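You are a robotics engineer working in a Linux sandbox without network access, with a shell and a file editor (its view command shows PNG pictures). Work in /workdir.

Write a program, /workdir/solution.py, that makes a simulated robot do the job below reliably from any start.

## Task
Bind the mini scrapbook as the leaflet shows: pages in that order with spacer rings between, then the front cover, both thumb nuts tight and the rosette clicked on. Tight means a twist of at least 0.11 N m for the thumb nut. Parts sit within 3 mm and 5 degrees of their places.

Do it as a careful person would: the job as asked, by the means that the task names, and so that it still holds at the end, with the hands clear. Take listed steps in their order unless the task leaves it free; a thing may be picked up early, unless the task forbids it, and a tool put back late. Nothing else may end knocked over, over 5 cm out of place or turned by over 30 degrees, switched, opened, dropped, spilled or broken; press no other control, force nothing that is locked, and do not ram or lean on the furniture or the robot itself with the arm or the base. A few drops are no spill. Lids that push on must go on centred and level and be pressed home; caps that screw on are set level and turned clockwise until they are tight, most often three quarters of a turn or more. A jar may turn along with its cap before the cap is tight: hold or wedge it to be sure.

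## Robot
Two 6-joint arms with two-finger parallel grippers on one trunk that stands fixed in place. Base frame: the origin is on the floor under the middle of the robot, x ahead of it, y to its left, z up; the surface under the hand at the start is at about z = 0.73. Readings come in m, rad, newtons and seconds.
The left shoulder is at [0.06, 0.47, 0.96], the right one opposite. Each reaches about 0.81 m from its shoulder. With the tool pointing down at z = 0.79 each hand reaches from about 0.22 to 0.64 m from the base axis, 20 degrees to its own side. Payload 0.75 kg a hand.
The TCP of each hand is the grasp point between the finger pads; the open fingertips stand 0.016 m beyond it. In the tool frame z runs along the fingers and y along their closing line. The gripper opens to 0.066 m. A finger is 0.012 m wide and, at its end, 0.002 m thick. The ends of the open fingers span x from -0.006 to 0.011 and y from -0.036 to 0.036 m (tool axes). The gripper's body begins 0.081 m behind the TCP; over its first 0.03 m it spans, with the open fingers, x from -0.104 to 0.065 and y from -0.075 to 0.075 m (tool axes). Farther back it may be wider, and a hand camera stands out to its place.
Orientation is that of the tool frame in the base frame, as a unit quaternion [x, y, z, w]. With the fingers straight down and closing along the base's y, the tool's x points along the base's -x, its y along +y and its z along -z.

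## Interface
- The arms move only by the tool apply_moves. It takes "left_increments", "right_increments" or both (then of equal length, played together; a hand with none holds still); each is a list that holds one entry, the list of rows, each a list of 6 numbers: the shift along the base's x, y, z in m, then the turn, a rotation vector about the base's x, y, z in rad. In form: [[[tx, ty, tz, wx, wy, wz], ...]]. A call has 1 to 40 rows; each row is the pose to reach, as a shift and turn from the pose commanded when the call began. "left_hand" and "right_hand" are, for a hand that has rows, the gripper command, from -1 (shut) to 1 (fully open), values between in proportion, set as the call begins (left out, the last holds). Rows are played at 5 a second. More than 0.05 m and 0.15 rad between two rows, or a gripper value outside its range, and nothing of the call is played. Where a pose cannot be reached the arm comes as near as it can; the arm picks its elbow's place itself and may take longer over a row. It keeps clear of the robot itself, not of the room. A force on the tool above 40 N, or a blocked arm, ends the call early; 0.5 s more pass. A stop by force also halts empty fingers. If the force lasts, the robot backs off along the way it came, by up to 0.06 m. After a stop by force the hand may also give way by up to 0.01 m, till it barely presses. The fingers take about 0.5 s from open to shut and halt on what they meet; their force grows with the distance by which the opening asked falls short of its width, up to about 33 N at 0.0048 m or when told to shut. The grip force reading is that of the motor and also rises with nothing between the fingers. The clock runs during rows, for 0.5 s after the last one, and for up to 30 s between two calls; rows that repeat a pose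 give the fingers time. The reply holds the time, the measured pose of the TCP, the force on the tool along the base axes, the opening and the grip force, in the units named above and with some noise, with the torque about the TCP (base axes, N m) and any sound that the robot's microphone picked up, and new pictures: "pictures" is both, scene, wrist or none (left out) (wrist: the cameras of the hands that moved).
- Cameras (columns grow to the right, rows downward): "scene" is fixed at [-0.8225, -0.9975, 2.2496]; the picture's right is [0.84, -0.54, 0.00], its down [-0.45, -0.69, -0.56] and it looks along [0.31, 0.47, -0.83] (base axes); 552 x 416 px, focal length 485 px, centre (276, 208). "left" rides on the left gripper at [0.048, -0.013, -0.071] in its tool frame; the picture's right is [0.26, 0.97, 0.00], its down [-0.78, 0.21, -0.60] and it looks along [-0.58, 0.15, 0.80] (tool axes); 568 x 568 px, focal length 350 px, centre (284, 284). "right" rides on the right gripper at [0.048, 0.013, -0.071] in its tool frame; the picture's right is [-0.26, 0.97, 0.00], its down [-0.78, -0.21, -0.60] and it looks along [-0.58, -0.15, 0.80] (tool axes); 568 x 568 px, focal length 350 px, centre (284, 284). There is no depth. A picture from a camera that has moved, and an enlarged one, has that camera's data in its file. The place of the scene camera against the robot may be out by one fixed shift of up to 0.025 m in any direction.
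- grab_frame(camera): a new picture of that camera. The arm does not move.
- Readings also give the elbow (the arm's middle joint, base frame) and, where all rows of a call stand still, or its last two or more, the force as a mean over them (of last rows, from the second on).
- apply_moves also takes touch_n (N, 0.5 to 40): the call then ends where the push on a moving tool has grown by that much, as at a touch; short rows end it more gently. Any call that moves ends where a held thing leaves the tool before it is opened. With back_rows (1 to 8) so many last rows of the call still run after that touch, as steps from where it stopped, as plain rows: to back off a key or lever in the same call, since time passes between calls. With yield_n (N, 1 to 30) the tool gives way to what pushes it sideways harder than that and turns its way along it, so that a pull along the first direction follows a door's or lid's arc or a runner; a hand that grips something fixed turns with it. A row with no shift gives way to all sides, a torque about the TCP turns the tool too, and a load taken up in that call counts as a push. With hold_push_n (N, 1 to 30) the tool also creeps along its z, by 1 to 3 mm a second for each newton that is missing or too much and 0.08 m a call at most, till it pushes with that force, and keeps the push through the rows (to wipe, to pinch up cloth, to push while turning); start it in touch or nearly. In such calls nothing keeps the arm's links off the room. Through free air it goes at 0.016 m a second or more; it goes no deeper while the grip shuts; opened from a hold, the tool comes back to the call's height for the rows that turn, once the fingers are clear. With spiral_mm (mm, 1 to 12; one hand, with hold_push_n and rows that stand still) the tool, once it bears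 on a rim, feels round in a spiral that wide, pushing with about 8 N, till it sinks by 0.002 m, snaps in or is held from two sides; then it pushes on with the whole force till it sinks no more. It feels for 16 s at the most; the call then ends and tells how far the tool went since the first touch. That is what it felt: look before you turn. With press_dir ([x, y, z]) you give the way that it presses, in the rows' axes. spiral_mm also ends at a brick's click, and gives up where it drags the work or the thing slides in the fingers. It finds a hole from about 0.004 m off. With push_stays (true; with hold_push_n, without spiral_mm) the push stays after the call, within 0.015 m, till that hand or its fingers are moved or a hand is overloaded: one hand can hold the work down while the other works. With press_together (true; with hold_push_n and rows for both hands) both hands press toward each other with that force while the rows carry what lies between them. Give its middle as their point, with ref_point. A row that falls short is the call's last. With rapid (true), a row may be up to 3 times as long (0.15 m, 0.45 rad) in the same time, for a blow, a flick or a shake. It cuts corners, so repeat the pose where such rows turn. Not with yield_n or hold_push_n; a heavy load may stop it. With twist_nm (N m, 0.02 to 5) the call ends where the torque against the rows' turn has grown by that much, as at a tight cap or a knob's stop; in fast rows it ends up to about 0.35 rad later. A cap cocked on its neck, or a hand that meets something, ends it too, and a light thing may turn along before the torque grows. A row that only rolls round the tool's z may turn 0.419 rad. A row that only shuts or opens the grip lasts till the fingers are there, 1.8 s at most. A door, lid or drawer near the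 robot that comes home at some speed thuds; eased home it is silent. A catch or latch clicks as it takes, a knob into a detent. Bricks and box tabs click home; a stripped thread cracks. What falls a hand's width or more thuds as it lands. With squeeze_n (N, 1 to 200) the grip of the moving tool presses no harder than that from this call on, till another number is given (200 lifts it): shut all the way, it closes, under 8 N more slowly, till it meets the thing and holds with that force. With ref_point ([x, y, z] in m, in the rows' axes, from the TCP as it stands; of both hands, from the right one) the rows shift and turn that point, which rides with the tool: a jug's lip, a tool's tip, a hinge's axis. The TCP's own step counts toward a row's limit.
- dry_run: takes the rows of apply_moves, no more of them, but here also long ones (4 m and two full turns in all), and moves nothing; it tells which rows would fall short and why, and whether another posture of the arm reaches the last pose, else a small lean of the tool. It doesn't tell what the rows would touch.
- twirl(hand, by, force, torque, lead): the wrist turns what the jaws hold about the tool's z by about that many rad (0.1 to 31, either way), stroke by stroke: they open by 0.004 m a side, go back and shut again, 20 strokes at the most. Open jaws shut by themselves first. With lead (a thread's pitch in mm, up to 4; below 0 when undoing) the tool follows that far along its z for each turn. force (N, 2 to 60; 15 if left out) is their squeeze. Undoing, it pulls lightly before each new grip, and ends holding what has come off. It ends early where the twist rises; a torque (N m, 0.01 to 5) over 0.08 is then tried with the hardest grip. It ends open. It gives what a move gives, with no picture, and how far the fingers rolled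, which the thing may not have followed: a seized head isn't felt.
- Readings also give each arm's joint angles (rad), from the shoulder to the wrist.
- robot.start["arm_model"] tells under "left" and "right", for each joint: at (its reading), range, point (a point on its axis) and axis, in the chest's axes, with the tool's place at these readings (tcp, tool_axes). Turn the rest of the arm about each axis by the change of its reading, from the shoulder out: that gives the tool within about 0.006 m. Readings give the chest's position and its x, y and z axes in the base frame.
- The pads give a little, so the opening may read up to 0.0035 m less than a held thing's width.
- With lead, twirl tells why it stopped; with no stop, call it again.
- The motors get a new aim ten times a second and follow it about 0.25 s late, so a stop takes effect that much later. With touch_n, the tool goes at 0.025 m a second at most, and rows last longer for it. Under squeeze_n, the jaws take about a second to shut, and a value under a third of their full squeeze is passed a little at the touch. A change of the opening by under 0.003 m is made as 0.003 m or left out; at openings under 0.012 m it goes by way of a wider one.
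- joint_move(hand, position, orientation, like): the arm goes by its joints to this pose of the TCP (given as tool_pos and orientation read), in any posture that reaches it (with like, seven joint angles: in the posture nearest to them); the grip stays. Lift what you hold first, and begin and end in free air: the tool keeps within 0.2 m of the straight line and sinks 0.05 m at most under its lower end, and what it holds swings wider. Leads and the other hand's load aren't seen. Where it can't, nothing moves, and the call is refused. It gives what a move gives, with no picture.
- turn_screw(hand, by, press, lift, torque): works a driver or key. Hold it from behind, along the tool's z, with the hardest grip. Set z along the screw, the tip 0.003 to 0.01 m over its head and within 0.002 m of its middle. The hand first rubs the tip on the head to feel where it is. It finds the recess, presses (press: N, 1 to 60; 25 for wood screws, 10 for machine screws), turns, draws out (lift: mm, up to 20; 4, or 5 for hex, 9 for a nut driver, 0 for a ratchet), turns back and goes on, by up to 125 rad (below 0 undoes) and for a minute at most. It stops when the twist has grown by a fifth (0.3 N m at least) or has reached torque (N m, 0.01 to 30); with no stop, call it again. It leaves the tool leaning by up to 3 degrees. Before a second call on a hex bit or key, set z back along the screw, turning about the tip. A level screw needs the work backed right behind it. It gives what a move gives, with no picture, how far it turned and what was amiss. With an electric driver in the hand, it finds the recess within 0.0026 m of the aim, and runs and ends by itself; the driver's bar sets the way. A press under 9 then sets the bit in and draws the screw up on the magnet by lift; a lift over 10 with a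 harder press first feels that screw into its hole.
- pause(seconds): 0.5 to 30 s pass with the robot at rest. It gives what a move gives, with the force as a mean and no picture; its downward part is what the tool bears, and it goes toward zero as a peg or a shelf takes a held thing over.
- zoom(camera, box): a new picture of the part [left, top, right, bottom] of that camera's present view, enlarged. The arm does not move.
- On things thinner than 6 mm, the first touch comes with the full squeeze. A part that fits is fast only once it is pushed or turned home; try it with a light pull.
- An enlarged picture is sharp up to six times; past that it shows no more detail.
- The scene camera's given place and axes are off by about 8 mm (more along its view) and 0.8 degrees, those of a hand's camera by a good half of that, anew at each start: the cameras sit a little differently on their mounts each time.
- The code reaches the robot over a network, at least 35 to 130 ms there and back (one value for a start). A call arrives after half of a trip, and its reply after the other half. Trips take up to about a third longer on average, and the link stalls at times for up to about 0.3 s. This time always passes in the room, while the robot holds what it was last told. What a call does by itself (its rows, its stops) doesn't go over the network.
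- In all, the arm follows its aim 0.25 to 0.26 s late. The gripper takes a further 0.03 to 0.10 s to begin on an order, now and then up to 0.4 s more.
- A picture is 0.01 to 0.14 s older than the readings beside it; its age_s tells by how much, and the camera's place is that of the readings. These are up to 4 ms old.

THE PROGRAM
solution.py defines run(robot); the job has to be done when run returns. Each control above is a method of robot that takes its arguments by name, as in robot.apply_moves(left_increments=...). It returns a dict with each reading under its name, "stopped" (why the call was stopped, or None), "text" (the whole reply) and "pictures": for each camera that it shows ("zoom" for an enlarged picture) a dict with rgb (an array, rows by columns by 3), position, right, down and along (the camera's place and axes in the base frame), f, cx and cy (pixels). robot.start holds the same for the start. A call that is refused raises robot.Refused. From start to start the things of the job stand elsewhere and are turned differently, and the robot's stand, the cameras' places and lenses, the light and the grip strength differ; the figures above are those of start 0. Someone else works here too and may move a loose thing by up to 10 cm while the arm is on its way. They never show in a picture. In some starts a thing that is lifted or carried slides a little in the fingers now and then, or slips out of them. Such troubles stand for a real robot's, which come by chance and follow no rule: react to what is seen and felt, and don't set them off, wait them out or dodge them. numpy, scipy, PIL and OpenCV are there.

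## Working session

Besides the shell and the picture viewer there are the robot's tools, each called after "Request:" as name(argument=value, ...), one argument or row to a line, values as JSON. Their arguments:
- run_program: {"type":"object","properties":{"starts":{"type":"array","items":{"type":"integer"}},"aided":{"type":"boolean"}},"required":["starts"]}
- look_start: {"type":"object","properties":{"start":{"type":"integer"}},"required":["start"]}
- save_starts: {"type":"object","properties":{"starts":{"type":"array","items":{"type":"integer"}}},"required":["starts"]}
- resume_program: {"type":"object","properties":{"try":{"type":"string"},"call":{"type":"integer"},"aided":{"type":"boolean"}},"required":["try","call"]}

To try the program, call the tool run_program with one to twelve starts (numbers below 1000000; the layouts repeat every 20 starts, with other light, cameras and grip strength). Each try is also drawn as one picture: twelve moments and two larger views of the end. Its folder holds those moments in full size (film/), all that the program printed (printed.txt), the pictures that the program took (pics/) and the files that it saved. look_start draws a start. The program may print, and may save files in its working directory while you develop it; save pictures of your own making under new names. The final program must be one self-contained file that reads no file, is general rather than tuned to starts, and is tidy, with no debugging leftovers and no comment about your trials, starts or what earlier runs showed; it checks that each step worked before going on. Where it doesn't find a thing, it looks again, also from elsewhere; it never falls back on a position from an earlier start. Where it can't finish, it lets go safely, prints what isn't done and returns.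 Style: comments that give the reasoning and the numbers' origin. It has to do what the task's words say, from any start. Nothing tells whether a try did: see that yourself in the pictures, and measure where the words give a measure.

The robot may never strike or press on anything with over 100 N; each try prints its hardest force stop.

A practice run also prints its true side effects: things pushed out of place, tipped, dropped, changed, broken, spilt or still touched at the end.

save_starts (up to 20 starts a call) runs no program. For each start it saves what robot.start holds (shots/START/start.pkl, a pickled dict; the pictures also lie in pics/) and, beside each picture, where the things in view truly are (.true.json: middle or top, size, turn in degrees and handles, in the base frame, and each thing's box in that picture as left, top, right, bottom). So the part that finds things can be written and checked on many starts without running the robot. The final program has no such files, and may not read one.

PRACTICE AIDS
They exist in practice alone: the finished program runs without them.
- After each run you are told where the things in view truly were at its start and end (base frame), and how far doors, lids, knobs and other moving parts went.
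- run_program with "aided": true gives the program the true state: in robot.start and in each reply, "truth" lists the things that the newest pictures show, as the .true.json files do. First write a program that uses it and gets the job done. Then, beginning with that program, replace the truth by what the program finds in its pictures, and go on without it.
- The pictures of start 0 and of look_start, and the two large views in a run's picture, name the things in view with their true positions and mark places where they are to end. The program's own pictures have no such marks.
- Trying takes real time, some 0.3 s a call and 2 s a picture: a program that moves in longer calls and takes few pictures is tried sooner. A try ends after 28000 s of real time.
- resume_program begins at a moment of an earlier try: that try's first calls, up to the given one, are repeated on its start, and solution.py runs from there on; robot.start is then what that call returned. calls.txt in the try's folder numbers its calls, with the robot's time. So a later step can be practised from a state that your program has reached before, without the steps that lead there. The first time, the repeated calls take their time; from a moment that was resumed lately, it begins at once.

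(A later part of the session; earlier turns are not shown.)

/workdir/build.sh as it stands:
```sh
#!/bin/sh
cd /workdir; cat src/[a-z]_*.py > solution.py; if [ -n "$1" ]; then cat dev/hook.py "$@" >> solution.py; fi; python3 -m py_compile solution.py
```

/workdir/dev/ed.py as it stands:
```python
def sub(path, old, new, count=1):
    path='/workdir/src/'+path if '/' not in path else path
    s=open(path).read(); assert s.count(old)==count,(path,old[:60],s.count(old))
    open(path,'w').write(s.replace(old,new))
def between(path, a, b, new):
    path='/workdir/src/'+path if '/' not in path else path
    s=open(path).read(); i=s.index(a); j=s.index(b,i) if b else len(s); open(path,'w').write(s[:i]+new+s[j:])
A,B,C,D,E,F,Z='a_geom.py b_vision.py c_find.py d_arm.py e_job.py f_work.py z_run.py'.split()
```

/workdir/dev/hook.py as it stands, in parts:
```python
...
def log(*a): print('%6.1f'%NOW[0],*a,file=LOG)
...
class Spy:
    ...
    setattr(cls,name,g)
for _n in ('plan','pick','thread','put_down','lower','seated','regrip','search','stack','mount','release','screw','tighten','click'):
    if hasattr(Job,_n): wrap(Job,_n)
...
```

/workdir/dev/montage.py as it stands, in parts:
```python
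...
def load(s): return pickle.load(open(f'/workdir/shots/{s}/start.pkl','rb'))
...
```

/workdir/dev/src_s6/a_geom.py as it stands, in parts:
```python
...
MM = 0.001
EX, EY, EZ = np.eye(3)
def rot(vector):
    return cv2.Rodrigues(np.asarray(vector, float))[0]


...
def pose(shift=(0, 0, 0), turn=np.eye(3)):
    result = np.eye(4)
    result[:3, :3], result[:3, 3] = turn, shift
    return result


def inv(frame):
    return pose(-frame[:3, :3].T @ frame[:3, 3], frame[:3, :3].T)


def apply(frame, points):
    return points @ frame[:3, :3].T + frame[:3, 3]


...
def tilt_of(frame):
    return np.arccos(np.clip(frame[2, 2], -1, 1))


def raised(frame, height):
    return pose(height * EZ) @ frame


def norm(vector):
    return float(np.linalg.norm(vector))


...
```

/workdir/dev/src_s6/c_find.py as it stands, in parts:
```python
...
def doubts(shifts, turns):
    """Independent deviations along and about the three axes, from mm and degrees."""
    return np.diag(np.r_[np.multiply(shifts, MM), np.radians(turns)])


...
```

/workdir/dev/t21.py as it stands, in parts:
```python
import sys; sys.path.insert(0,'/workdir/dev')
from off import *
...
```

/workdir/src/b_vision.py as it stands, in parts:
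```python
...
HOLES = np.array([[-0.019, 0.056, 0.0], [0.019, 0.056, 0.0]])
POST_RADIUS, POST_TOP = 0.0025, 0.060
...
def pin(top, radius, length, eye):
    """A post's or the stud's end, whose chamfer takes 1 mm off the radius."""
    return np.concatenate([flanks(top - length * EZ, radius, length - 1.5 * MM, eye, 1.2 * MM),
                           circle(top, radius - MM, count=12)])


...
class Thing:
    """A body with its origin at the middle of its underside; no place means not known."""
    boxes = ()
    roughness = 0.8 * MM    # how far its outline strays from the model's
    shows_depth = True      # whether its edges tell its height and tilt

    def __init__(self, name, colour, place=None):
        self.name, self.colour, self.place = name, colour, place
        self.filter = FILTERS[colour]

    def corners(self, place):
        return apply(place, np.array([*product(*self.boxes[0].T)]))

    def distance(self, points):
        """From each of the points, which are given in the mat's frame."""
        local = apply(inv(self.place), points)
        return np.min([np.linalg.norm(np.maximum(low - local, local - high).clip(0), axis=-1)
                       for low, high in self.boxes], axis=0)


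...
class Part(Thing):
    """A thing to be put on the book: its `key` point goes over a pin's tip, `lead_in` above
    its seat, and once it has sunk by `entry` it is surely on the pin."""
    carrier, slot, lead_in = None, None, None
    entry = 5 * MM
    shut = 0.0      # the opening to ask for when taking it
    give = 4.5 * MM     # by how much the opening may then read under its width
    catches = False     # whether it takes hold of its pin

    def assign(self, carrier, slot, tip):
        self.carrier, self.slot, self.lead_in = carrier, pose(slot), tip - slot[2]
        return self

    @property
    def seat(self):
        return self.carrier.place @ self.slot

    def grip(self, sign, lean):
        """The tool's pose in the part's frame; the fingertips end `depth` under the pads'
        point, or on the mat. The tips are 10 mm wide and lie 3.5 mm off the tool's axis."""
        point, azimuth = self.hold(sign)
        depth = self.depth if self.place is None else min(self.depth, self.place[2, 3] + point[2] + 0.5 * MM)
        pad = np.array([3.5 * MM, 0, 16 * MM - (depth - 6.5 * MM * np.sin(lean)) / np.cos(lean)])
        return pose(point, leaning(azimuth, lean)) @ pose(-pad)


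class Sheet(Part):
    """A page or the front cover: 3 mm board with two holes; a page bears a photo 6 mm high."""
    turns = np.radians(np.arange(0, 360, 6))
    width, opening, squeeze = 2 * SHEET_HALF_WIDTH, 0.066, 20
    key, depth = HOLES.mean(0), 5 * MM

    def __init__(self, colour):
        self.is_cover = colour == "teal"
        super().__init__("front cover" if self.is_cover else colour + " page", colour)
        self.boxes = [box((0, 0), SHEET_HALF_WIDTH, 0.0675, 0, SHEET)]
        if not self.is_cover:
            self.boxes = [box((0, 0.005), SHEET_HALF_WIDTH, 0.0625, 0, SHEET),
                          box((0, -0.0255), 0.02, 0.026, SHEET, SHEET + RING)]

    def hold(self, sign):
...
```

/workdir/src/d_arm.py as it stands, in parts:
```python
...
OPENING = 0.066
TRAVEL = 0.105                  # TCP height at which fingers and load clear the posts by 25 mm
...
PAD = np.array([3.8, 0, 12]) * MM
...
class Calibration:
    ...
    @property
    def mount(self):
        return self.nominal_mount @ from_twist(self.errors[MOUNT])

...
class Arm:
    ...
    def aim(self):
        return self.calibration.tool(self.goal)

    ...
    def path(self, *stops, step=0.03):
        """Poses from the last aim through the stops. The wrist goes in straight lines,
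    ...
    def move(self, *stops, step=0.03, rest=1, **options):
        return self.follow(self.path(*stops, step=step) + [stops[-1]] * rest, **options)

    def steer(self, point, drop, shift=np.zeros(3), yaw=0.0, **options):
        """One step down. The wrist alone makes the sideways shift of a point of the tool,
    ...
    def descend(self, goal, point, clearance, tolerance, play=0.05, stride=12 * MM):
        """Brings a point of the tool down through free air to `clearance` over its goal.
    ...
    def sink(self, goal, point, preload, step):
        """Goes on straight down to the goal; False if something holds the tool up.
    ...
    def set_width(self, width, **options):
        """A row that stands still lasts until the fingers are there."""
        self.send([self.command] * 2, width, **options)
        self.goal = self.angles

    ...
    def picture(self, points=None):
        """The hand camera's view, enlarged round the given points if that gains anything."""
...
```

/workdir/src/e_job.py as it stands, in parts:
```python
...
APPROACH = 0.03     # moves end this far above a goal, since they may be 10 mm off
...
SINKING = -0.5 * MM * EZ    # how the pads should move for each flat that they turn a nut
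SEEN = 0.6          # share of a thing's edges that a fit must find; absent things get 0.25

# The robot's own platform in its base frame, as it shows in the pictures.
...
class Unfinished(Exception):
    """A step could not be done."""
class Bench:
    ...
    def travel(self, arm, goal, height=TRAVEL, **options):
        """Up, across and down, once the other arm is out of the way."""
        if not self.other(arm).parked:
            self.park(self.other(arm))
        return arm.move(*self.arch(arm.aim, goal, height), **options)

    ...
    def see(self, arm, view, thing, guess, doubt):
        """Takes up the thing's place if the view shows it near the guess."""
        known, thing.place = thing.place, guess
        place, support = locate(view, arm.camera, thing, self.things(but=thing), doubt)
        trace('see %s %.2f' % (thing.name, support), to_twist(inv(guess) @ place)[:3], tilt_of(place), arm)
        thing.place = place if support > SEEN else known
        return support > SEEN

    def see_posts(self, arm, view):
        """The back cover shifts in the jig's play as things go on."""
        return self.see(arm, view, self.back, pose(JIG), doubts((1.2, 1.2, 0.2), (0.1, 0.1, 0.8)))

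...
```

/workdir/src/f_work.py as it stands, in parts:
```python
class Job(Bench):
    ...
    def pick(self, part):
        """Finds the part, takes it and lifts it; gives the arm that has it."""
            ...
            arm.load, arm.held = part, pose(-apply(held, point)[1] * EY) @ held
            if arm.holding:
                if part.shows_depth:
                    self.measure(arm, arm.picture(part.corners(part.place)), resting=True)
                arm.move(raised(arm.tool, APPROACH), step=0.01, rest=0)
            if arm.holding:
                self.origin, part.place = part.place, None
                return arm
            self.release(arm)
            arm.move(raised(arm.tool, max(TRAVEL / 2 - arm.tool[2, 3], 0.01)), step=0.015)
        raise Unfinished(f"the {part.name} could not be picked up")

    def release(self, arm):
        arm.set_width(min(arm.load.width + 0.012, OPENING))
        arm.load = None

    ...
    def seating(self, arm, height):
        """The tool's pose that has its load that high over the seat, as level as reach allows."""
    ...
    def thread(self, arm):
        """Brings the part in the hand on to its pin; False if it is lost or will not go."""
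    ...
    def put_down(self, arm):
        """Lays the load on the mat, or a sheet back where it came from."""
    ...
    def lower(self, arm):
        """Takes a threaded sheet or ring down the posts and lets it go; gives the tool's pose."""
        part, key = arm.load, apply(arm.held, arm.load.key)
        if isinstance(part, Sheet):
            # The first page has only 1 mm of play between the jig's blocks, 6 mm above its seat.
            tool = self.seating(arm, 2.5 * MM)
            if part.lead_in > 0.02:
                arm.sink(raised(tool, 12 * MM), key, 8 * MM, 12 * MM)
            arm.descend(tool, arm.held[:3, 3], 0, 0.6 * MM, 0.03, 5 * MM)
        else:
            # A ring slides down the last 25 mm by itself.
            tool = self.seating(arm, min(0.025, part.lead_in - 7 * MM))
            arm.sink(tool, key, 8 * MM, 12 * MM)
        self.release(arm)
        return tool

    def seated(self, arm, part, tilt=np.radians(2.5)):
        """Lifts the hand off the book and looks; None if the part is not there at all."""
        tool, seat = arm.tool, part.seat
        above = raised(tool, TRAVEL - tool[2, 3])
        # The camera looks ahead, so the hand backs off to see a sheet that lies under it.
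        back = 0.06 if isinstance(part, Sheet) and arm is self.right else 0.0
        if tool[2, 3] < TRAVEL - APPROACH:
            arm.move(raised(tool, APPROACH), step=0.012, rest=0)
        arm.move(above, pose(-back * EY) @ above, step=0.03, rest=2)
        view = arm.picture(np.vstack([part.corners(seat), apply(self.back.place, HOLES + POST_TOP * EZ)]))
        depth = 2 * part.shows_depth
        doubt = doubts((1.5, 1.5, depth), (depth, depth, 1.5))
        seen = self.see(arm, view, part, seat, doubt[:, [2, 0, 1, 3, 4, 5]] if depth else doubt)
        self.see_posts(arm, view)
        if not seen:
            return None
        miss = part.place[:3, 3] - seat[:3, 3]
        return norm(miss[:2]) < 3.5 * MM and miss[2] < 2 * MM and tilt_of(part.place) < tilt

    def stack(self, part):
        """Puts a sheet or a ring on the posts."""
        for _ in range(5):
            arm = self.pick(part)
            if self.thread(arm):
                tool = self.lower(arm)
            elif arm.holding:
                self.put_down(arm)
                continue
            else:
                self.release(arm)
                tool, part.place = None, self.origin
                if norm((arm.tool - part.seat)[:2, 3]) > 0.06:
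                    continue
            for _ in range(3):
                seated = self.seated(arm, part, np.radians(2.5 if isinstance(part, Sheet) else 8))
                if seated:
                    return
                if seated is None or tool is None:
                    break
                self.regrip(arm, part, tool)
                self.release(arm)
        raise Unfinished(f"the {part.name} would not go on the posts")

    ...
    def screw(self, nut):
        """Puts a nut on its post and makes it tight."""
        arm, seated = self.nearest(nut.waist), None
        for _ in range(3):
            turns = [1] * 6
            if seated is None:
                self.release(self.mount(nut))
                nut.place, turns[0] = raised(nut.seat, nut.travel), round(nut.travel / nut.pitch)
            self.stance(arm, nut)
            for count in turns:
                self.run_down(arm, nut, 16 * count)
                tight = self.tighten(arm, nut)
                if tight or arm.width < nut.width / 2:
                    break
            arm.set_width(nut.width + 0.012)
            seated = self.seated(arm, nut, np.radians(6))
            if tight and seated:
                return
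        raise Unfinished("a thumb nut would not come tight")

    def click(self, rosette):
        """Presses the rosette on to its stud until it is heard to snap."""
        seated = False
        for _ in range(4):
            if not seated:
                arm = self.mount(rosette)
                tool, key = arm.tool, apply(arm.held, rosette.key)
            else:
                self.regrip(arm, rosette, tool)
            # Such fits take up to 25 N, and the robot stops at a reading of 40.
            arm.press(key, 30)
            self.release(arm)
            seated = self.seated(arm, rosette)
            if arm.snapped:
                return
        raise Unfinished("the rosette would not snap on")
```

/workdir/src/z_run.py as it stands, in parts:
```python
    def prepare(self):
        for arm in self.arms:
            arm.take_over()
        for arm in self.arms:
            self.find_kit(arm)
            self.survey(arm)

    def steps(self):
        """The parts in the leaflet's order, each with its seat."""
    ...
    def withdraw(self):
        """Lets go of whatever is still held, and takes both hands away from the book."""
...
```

```bash
cd /workdir && awk '$1>682 && $1<720' runs/030_start9/log.txt | cut -c1-200; echo; cat runs/030_start*/log.txt | grep -E ' see (pink|yellow|green|blue|purple|front)' | awk '{print $6}' | sort -n | uniq -c | tr '\n' ';'
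```

```text
 682.3 TRUTH ring(508,-18,784|-120|0)
 682.3 PIC 116
 682.3    l see spacer ring 0.88 [-1.5  0.3  0.7] 0.4
 682.3    l see back cover 0.97 [-0.  -0.2 -0.2] 0.1
 682.3 < seated True
 682.3 > stack spacer ring
 682.3 > pick spacer ring
 682.3 > plan spacer ring
 682.3   plan right lean 25 at [  50. -320.    6.] yaw -5
 688.3 PIC 117
 688.3    r see spacer ring 0.89 [0.4 0.3 0. ] 0.2
 688.3    r desc [-3.4  3.2 32.4] 0.4 [1.  1.8 3.4] w 35.0 lead -4.4 []
 689.4    r desc [-0.   0.5 26.7] -0.2 [1.5 0.8 3.8] w 35.0 lead -5.6 []
 690.8    r desc [ 0.5 -0.2 14.7] -0.0 [0.7 1.4 4. ] w 35.0 lead -5.6 []
 692.0    r desc [-0.2 -0.9  5.1] -0.1 [0.7 1.  3.1] w 35.0 lead -5.3 []
 692.7    r desc [-0.4 -1.3  1.6] -0.1 [0.9 1.3 4. ] w 35.0 lead -5.6 []
 693.5    r desc [-1.2 -1.4  0.4] -0.1 [-2.1 -0.3  2.6] w 35.0 lead -5.6 []
 694.3 TEXT stopped in row 1 (right hand): the force on the tool passed its limit at 40 N (the readings are from after the stop); the commanded pose is now the measured one
 695.6   width 0.0 -> 14.1 force 29.3
 695.6 TRUTH ring(507,-19,784|-120|0) ring(533,-389,757|-136|0) cover(527,-75,778|-89|0)
 695.6 PIC 118
 695.6    r see spacer ring 0.15 [ 0.6 -0.   0. ] 0.7
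 697.4 > thread right
 700.8 TRUTH ring(547,-20,836|-75|0)
 700.8 PIC 119
 700.8    r see spacer ring 0.75 [0.  0.2 0.5] 0.1
 700.8    r see back cover 0.90 [-0.4 -0.1 -0.3] 0.1
 700.8    r desc [ 1.5 -0.7 25.7] 0.3 [-14.5 -12.5   0.6] w 14.4 lead -10.6 []
 701.9    r desc [ 2.4  1.7 26.1] 0.2 [3.6 2.1 3.4] w 14.4 lead -7.1 []
 702.8    r desc [-0.4 -0.1 20.7] 0.0 [-6.7 -4.8  1.1] w 14.4 lead -8.6 []
 703.8    r desc [-0.1  0.3 18.3] 0.1 [2.9 2.1 3.7] w 14.4 lead -5.0 []
 704.7    r desc [-1.2 -0.1 10.4] 0.1 [2.6 3.  3.7] w 14.4 lead -6.9 []
 705.7    r desc [-1.   0.2  5.9] 0.1 [2.6 2.3 3.4] w 14.4 lead -5.9 []
 706.5    r desc [-1.1 -0.3  4.7] 0.1 [2.7 2.  3.8] w 14.4 lead -6.1 []
 707.3    r desc [-1.4 -0.9  0.4] 0.1 [-2.1 -2.4  2.7] w 14.4 lead -9.9 []
 707.3    r sink 0.0 [-1.4 -0.9  5.4] 0.1 [-2.1 -2.4  2.7] w 14.4 lead -9.9 []
 708.3    r sink 1.2 [-0.7 -0.8  2.6] 0.0 [4.4 3.7 2.8] w 14.4 lead -8.7 []
 709.2 TEXT stopped in row 1 (right hand): the held thing left the tool; the commanded pose is now the measured one
 710.0 TRUTH ring(546,-19,805|-64|2)
 710.0 PIC 120
 710.0    r see spacer ring 0.41 [0.1 0.4 0.9] 3.9
 710.0    r see back cover 0.84 [-0.5  0.  -0.4] 0.1
 710.0    r in [-1.2 -1.9 -4.7] 0.0 [4.3 3.8 2. ] w 12.9 lead -12.9 []
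 710.0 < thread True
 710.0 > lower right
 710.0    r sink 0.0 [-1.2 -1.9  2.3] 0.2 [4.3 3.8 2. ] w 12.9 lead -12.9 []
 711.4    r sink 1.5 [-1.8 -2.   2. ] 0.2 [-4.8 -4.6  2.2] w 12.9 lead -11.4 []
 712.1    r sink 2.8 [-1.8 -1.9  2. ] 0.2 [-13.  -10.7   1.6] w 12.9 lead -9.9 []
 712.9    r sink 4.3 [-1.4 -1.4  2.2] 0.2 [-1.9 -0.9  2.3] w 12.9 lead -8.2 []
 713.7    r sink 5.1 [-0.8 -1.   1.8] 0.3 [-2.4 -1.8  2.8] w 12.9 lead -6.9 []
 714.4    r sink 5.6 [-0.6 -0.9  1.3] 0.3 [-0.5 -0.6  4.2] w 12.9 lead -5.9 []
 715.2    r sink 2.5 [-1.2 -1.2 -2.8] 0.3 [-5.2 -4.4  3.5] w 12.9 lead -8.5 []
 715.2 > release right
 716.4   width 27.0 -> 27.0 force 0.2
 716.4 > seated right spacer ring 
 719.0 TRUTH ring(508,-19,784|-120|0) ring(546,-19,784|-64|0)
 719.0 PIC 121
 719.0    r see spacer ring 0.91 [-0.1  0.1  0.4] 0.3
 719.0    r see back cover 0.88 [-0.6  0.1 -0.5] 0.1
 719.0 < seated True
 719.0 > stack purple page
 719.0 > pick purple page
 719.0 > search purple page

      1 0.28;      1 0.33;      1 0.34;      1 0.35;      1 0.36;      2 0.38;      4 0.40;      1 0.41;      2 0.43;      1 0.48;      1 0.51;      1 0.52;      1 0.58;      2 0.59;      2 0.61;      1 0.63;      2 0.64;      4 0.65;      4 0.66;     12 0.67;      3 0.68;      4 0.69;      1 0.75;      1 0.78;      2 0.79;      2 0.80;      4 0.81;      3 0.82;     12 0.83;     11 0.84;     11 0.85;     25 0.86;     16 0.87;     26 0.88;     13 0.89;     18 0.90;     21 0.91;     22 0.92;     26 0.93;     11 0.94;     27 0.95;     18 0.96;     12 0.97;     12 0.98;     16 0.99;     79 1.00;
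```

```bash
cd /workdir && for s in runs/030_start*; do echo $s $(grep -c ' in \[' $s/log.txt) $(grep -E ' see (pink|yellow|green|blue|purple|front)' $s/log.txt | awk '$6<0.8{printf "%s:%s:%s ", $1,$4,$6}' | cut -c1-300); done; grep -h TEXT runs/030_start*/log.txt | cut -c1-140
```

```text
runs/030_start10 7 170.2:pink:0.75 184.1:pink:0.43 200.2:pink:0.61 218.2:pink:0.43 266.5:pink:0.58 272.9:pink:0.34 272.9:pink:0.40 272.9:pink:0.38 272.9:pink:0.40 278.1:pink:0.52 281.7:pink:0.33 281.7:pink:0.28 281.7:pink:0.35 281.7:pink:0.38 281.7:pink:0.63 287.4:pink:0.78 337.3:pink:0.59 340.5:pink:0.40 340.5:pink:0
runs/030_start15 19
runs/030_start16 17
runs/030_start18 20
runs/030_start19 22
runs/030_start2 17
runs/030_start3 17 635.1:front:0.79
runs/030_start4 19
runs/030_start5 19 89.4:pink:0.79
runs/030_start6 23
runs/030_start7 18
runs/030_start9 35 456.4:blue:0.68 458.3:blue:0.68 466.5:blue:0.67 471.2:blue:0.67 478.7:blue:0.67 481.0:blue:0.67 489.4:blue:0.66 491.8:blue:0.69 503.0:blue:0.67 505.3:blue:0.69 513.6:blue:0.67 516.0:blue:0.69 524.6:blue:0.69 526.9:blue:0.66 535.2:blue:0.67 537.4:blue:0.67 544.5:blue:0.67 546.9:blue:0.66 553.9:blue:0
 262.7 TEXT left hand out of reach, approached as far as the arm can: row 1 (row 1: the arm can't take that pose from this posture; short by
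 195.8 TEXT stopped in row 5 (left hand): the held thing left the tool; the commanded pose is now the measured one
 452.6 TEXT stopped in row 5 (left hand): the held thing left the tool; the commanded pose is now the measured one
 694.3 TEXT stopped in row 1 (right hand): the force on the tool passed its limit at 40 N (the readings are from after the stop); the comman
 709.2 TEXT stopped in row 1 (right hand): the held thing left the tool; the commanded pose is now the measured one
```

```bash
cd /workdir
cp -r src dev/src_s8
grep -h -B3 '< seated' runs/030_start*/log.txt | grep -E ' see (spacer)' | awk '{print $6}' | sort -n | head -8 | tr '\n' ' '; echo; grep -h -B3 '< seated' runs/030_start*/log.txt | grep -E ' see (pink|yellow|green|blue|purple|front)' | awk '{print $6}' | sort -n | head -8| tr '\n' ' '; echo; grep -c 'seated False' runs/030_start*/log.txt | tr '\n' ' '; grep -c 'seated None' runs/030_start*/log.txt | tr '\n' ' '; echo;  awk '$1>186 && $1<230' runs/030_start5/log.txt | grep -v desc | cut -c1-160; grep -h 'see front\|see p\|see y\|see g\|see bl' runs/030_start3/log.txt | tail -5
```

```text
0.80 0.82 0.83 0.84 0.84 0.84 0.84 0.84 
0.43 0.51 0.58 0.59 0.61 0.61 0.79 0.83 
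runs/030_start10/log.txt:5 runs/030_start15/log.txt:0 runs/030_start16/log.txt:0 runs/030_start18/log.txt:0 runs/030_start19/log.txt:0 runs/030_start2/log.txt:0 runs/030_start3/log.txt:0 runs/030_start4/log.txt:0 runs/030_start5/log.txt:0 runs/030_start6/log.txt:0 runs/030_start7/log.txt:0 runs/030_start9/log.txt:1 runs/030_start10/log.txt:4 runs/030_start15/log.txt:0 runs/030_start16/log.txt:0 runs/030_start18/log.txt:0 runs/030_start19/log.txt:0 runs/030_start2/log.txt:0 runs/030_start3/log.txt:0 runs/030_start4/log.txt:0 runs/030_start5/log.txt:0 runs/030_start6/log.txt:0 runs/030_start7/log.txt:0 runs/030_start9/log.txt:0 
 191.3   width 0.0 -> 57.4 force 19.6
 191.3 TRUTH page(482,170,760|-89|0)
 191.3 PIC 36
 191.3    l see yellow page 0.97 [ 1.2 -0.3 -0.2] 0.1
 192.9 > thread left
 195.8 TEXT stopped in row 5 (left hand): the held thing left the tool; the commanded pose is now the measured one
 196.7 < thread False
 196.7 > release left
 198.2   width 66.0 -> 66.0 force 0.1
 198.2 > pick yellow page
 198.2 > plan yellow page
 198.2   plan left lean 7 at [100.  190.    6.6] yaw -0
 200.1 TRUTH page(478,176,759|-92|0)
 200.1 PIC 37
 200.1    l see yellow page 0.95 [-4.7  5.9 -0.1] 0.2
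 200.1 > plan yellow page
 200.1   plan left lean 7 at [ 95.3 195.8   6.4] yaw -2
 202.1 PIC 38
 202.1    l see yellow page 0.97 [-0.1 -0.   0.2] 0.2
 210.0   width 0.0 -> 57.4 force 19.6
 210.0 TRUTH page(478,176,760|-93|0)
 210.0 PIC 39
 210.0    l see yellow page 0.97 [-0.9 -0.1 -0.2] 0.0
 211.6 > thread left
 214.3 TRUTH page(429,-23,835|-89|3)
 214.3 PIC 40
 214.3    l see yellow page 0.86 [ 0.3  0.2 -2.8] 2.7
 214.3    l see back cover 0.89 [ 0.5 -0.3 -0. ] 0.0
 220.6    l sink 0.0 [-1.8  1.1  5. ] -0.2 [-9.4 10.8  0. ] w 57.4 lead -9.1 []
 221.4    l sink 3.6 [-1.   0.6  4.9] -0.2 [-2.1  4.   2.8] w 57.4 lead -5.5 []
 222.3    l sink 5.0 [-0.4  0.   2.9] -0.2 [-3.   3.6  3.7] w 57.4 lead -3.8 []
 222.3 TRUTH page(428,-25,809|-89|2)
 222.3 PIC 41
 222.3    l see yellow page 0.90 [-0.  -0.2 -0.1] 2.2
 222.3    l see back cover 0.00 [-0. -0.  0.] 0.0
 222.3    l in [-0.6  0.  -2.2] 0.0 [-3.   3.6  3.7] w 57.4 lead -3.8 []
 224.2 TRUTH page(428,-24,755|-89|0) page(428,-25,839|-89|0) cover(428,-25,778|-89|0)
 224.2 PIC 42
 224.2    l see yellow page 0.87 [0.  0.2 0.1] 0.3
 224.2    l see back cover 0.82 [ 0.7 -0.  -0. ] 0.0
 607.2    l see front cover 0.95 [ 0.1 -0.6 -0.8] 0.2
 614.6    l see front cover 0.90 [-0.2  0.4  0.3] 0.3
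 618.9    l see front cover 0.87 [-0.   0.2 -0. ] 0.2
 628.1    l see front cover 0.90 [-0.  -0.3 -0.1] 0.7
 635.1    l see front cover 0.79 [-0.2 -0.6 -1.7] 0.1
```

```bash
cd /workdir && cat > /tmp/e.py <<'E'
import sys; sys.path.insert(0,'/workdir/dev')
from ed import *
sub(B,'''    shows_depth = True      # whether its edges tell its height and tilt
''','''    shows_depth = True      # whether its edges tell its height and tilt
    proof = 0.6             # share of its edges that a fit must find; absent things get 0.25
''')
sub(B,'''    key, depth = HOLES.mean(0), 5 * MM
''','''    key, depth = HOLES.mean(0), 5 * MM
    proof = 0.73    # the long edges alone, which fit anywhere along them, give two thirds
''')
sub(E,'''SEEN = 0.6          # share of a thing's edges that a fit must find; absent things get 0.25
''','')
sub(E,'''        thing.place = place if support > SEEN else known
        return support > SEEN''','''        thing.place = place if support > thing.proof else known
        return support > thing.proof''')
between(F,'    def seated(','    def mount(','''    def seated(self, arm, part):
        """Lifts the hand off the book and looks; None if the part is not there at all."""
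        tool, seat = arm.tool, part.seat
        if tool[2, 3] < TRAVEL - APPROACH:
            arm.move(raised(tool, APPROACH), step=0.012, rest=0)
        above = raised(tool, TRAVEL - tool[2, 3])
        # The camera looks ahead, so the hand backs off to see a sheet that lies under it.
        back = 0.06 if isinstance(part, Sheet) and arm is self.right else 0.0
        depth = 2 * part.shows_depth
        doubt = doubts((1.5, 1.5, depth), (depth, depth, 1.5))
        for aside in ((0, -back, 0), (-0.025, -back - 0.02, 0.015), (-0.02, 0.02 - back, 0.03)):
            arm.move(raised(arm.aim, max(TRAVEL - arm.aim[2, 3], 0)), pose(aside) @ above, rest=2)
            view = arm.picture(np.vstack([part.corners(seat), apply(self.back.place, HOLES + POST_TOP * EZ)]))
            seen = self.see(arm, view, part, seat, doubt[:, [2, 0, 1, 3, 4, 5]] if depth else doubt)
            self.see_posts(arm, view)
            if seen:
                miss = part.place[:3, 3] - seat[:3, 3]
                return norm(miss[:2]) < 3.5 * MM and miss[2] < 2 * MM and tilt_of(part.place) < part.slant
        return None

    def stack(self, part):
        """Puts a sheet or a ring on the posts."""
        for _ in range(5):
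            arm = self.pick(part)
            threaded = self.thread(arm)
            if threaded:
                self.lower(arm)
            elif arm.holding:
                self.put_down(arm)
                continue
            else:
                self.release(arm)
                part.place = self.origin
                if norm((arm.tool - part.seat)[:2, 3]) > 0.06:
                    continue
            grip = arm.held
            for _ in range(5):
                seated = self.seated(arm, part)
                if seated:
                    return
                if seated is None:
                    break
                self.nudge(arm, part, part.seat @ inv(grip))
            else:
                break   # it is on the posts, and pulling it off would lift the book
        raise Unfinished(f"the {part.name} would not go on the posts")

    def nudge(self, arm, part, tool):
        """Frees a part whose edge has caught on the jig, by a light push downhill."""
        way = (0.03 * part.place[:3, 2] + part.seat[:3, 3] - part.place[:3, 3])[:2]
        # The fingertips stay over what lies under the part.
        self.regrip(arm, part, raised(tool, 4.5 * MM), part.width - 4 * MM, 8)
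        # The wrist's play takes up 2 mm of this.
        arm.steer(PAD, 0, 3.5 * MM * way / norm(way))
        self.release(arm)

    def regrip(self, arm, part, tool, width, squeeze):
        """Closes the jaws once more on a part that is on its pin."""
        self.travel(arm, raised(tool, APPROACH), width=min(part.width + 0.012, OPENING))
        arm.descend(tool, apply(inv(tool), part.seat[:3, 3]), 0, 0.5 * MM, 0.02, 8 * MM)
        arm.set_width(width, squeeze_n=squeeze)
        arm.load = part

''')
sub(F,'''        """Takes a threaded sheet or ring down the posts and lets it go; gives the tool's pose."""''','''        """Takes a threaded sheet or ring down the posts and lets it go."""''')
sub(F,'''        self.release(arm)
        return tool
''','''        self.release(arm)
''')
sub(F,'''            threaded = self.thread(arm)
            if threaded:''','''            if self.thread(arm):''')
sub(F,'self.seated(arm, nut, np.radians(6))','self.seated(arm, nut)')
sub(F,'self.regrip(arm, rosette, tool)','self.regrip(arm, rosette, tool, rosette.shut, rosette.squeeze)')
sub(B,'''    catches = False     # whether it takes hold of its pin
''','''    catches = False     # whether it takes hold of its pin
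    slant = np.radians(8)   # the most that it may seem to tilt on its seat
''')
sub(B,'''    proof = 0.73 ''','''    slant = np.radians(2)   # with one end on a block of the jig it tilts by 2.7 degrees
    proof = 0.73 ''')
E
python3 /tmp/e.py && grep -h -B3 '< seated True' runs/030_start*/log.txt | grep -E ' see (pink|yellow|green|blue|purple|front)' | awk '{print $NF}' | sort -n | tail -8 | tr '\n' ' '
cat > dev/x10.py <<'E'
def run(robot):
    import os
    robot=Spy(robot,900); job=Job(robot); k=-1
    h=int(abs(robot.start['left_tool_pos'][0])*1e4+abs(robot.start['right_tool_pos'][1])*1e4)%4
    bias=np.array([(-2,0,0),(2,0,0),(0,3,0),(0,-3,0)][h])*MM; log('BIAS',bias*1e3,os.getcwd()); print(bias)
    def lower(arm):
        part, key = arm.load, apply(arm.held, arm.load.key)
        tool = job.seating(arm, 2.5 * MM)
        arm.sink(raised(tool, 12 * MM), key, 8 * MM, 12 * MM)
        tool=pose(bias*[0,1,0])@tool
        P=pose(apply(part.seat,part.key)); tool=P@pose(turn=rot(bias[0]/.056*EZ))@inv(P)@tool
        arm.descend(tool, arm.held[:3, 3], 0, 0.6 * MM, 0.01, 5 * MM)
        job.release(arm)
    job.lower=lower
    try:
        job.prepare()
        for k,part in enumerate(job.steps()):
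            job.stack(part); break
    except Exception: log(traceback.format_exc()); print(traceback.format_exc()[-200:])
    job.withdraw()
E
sed -i "s/'seated','regrip'/'seated','nudge','regrip'/" dev/hook.py; ./build.sh dev/x10.py && python3 -c "import solution"
```

```text
0.4 0.5 0.5 0.5 0.5 0.9 1.2 1.2 
```

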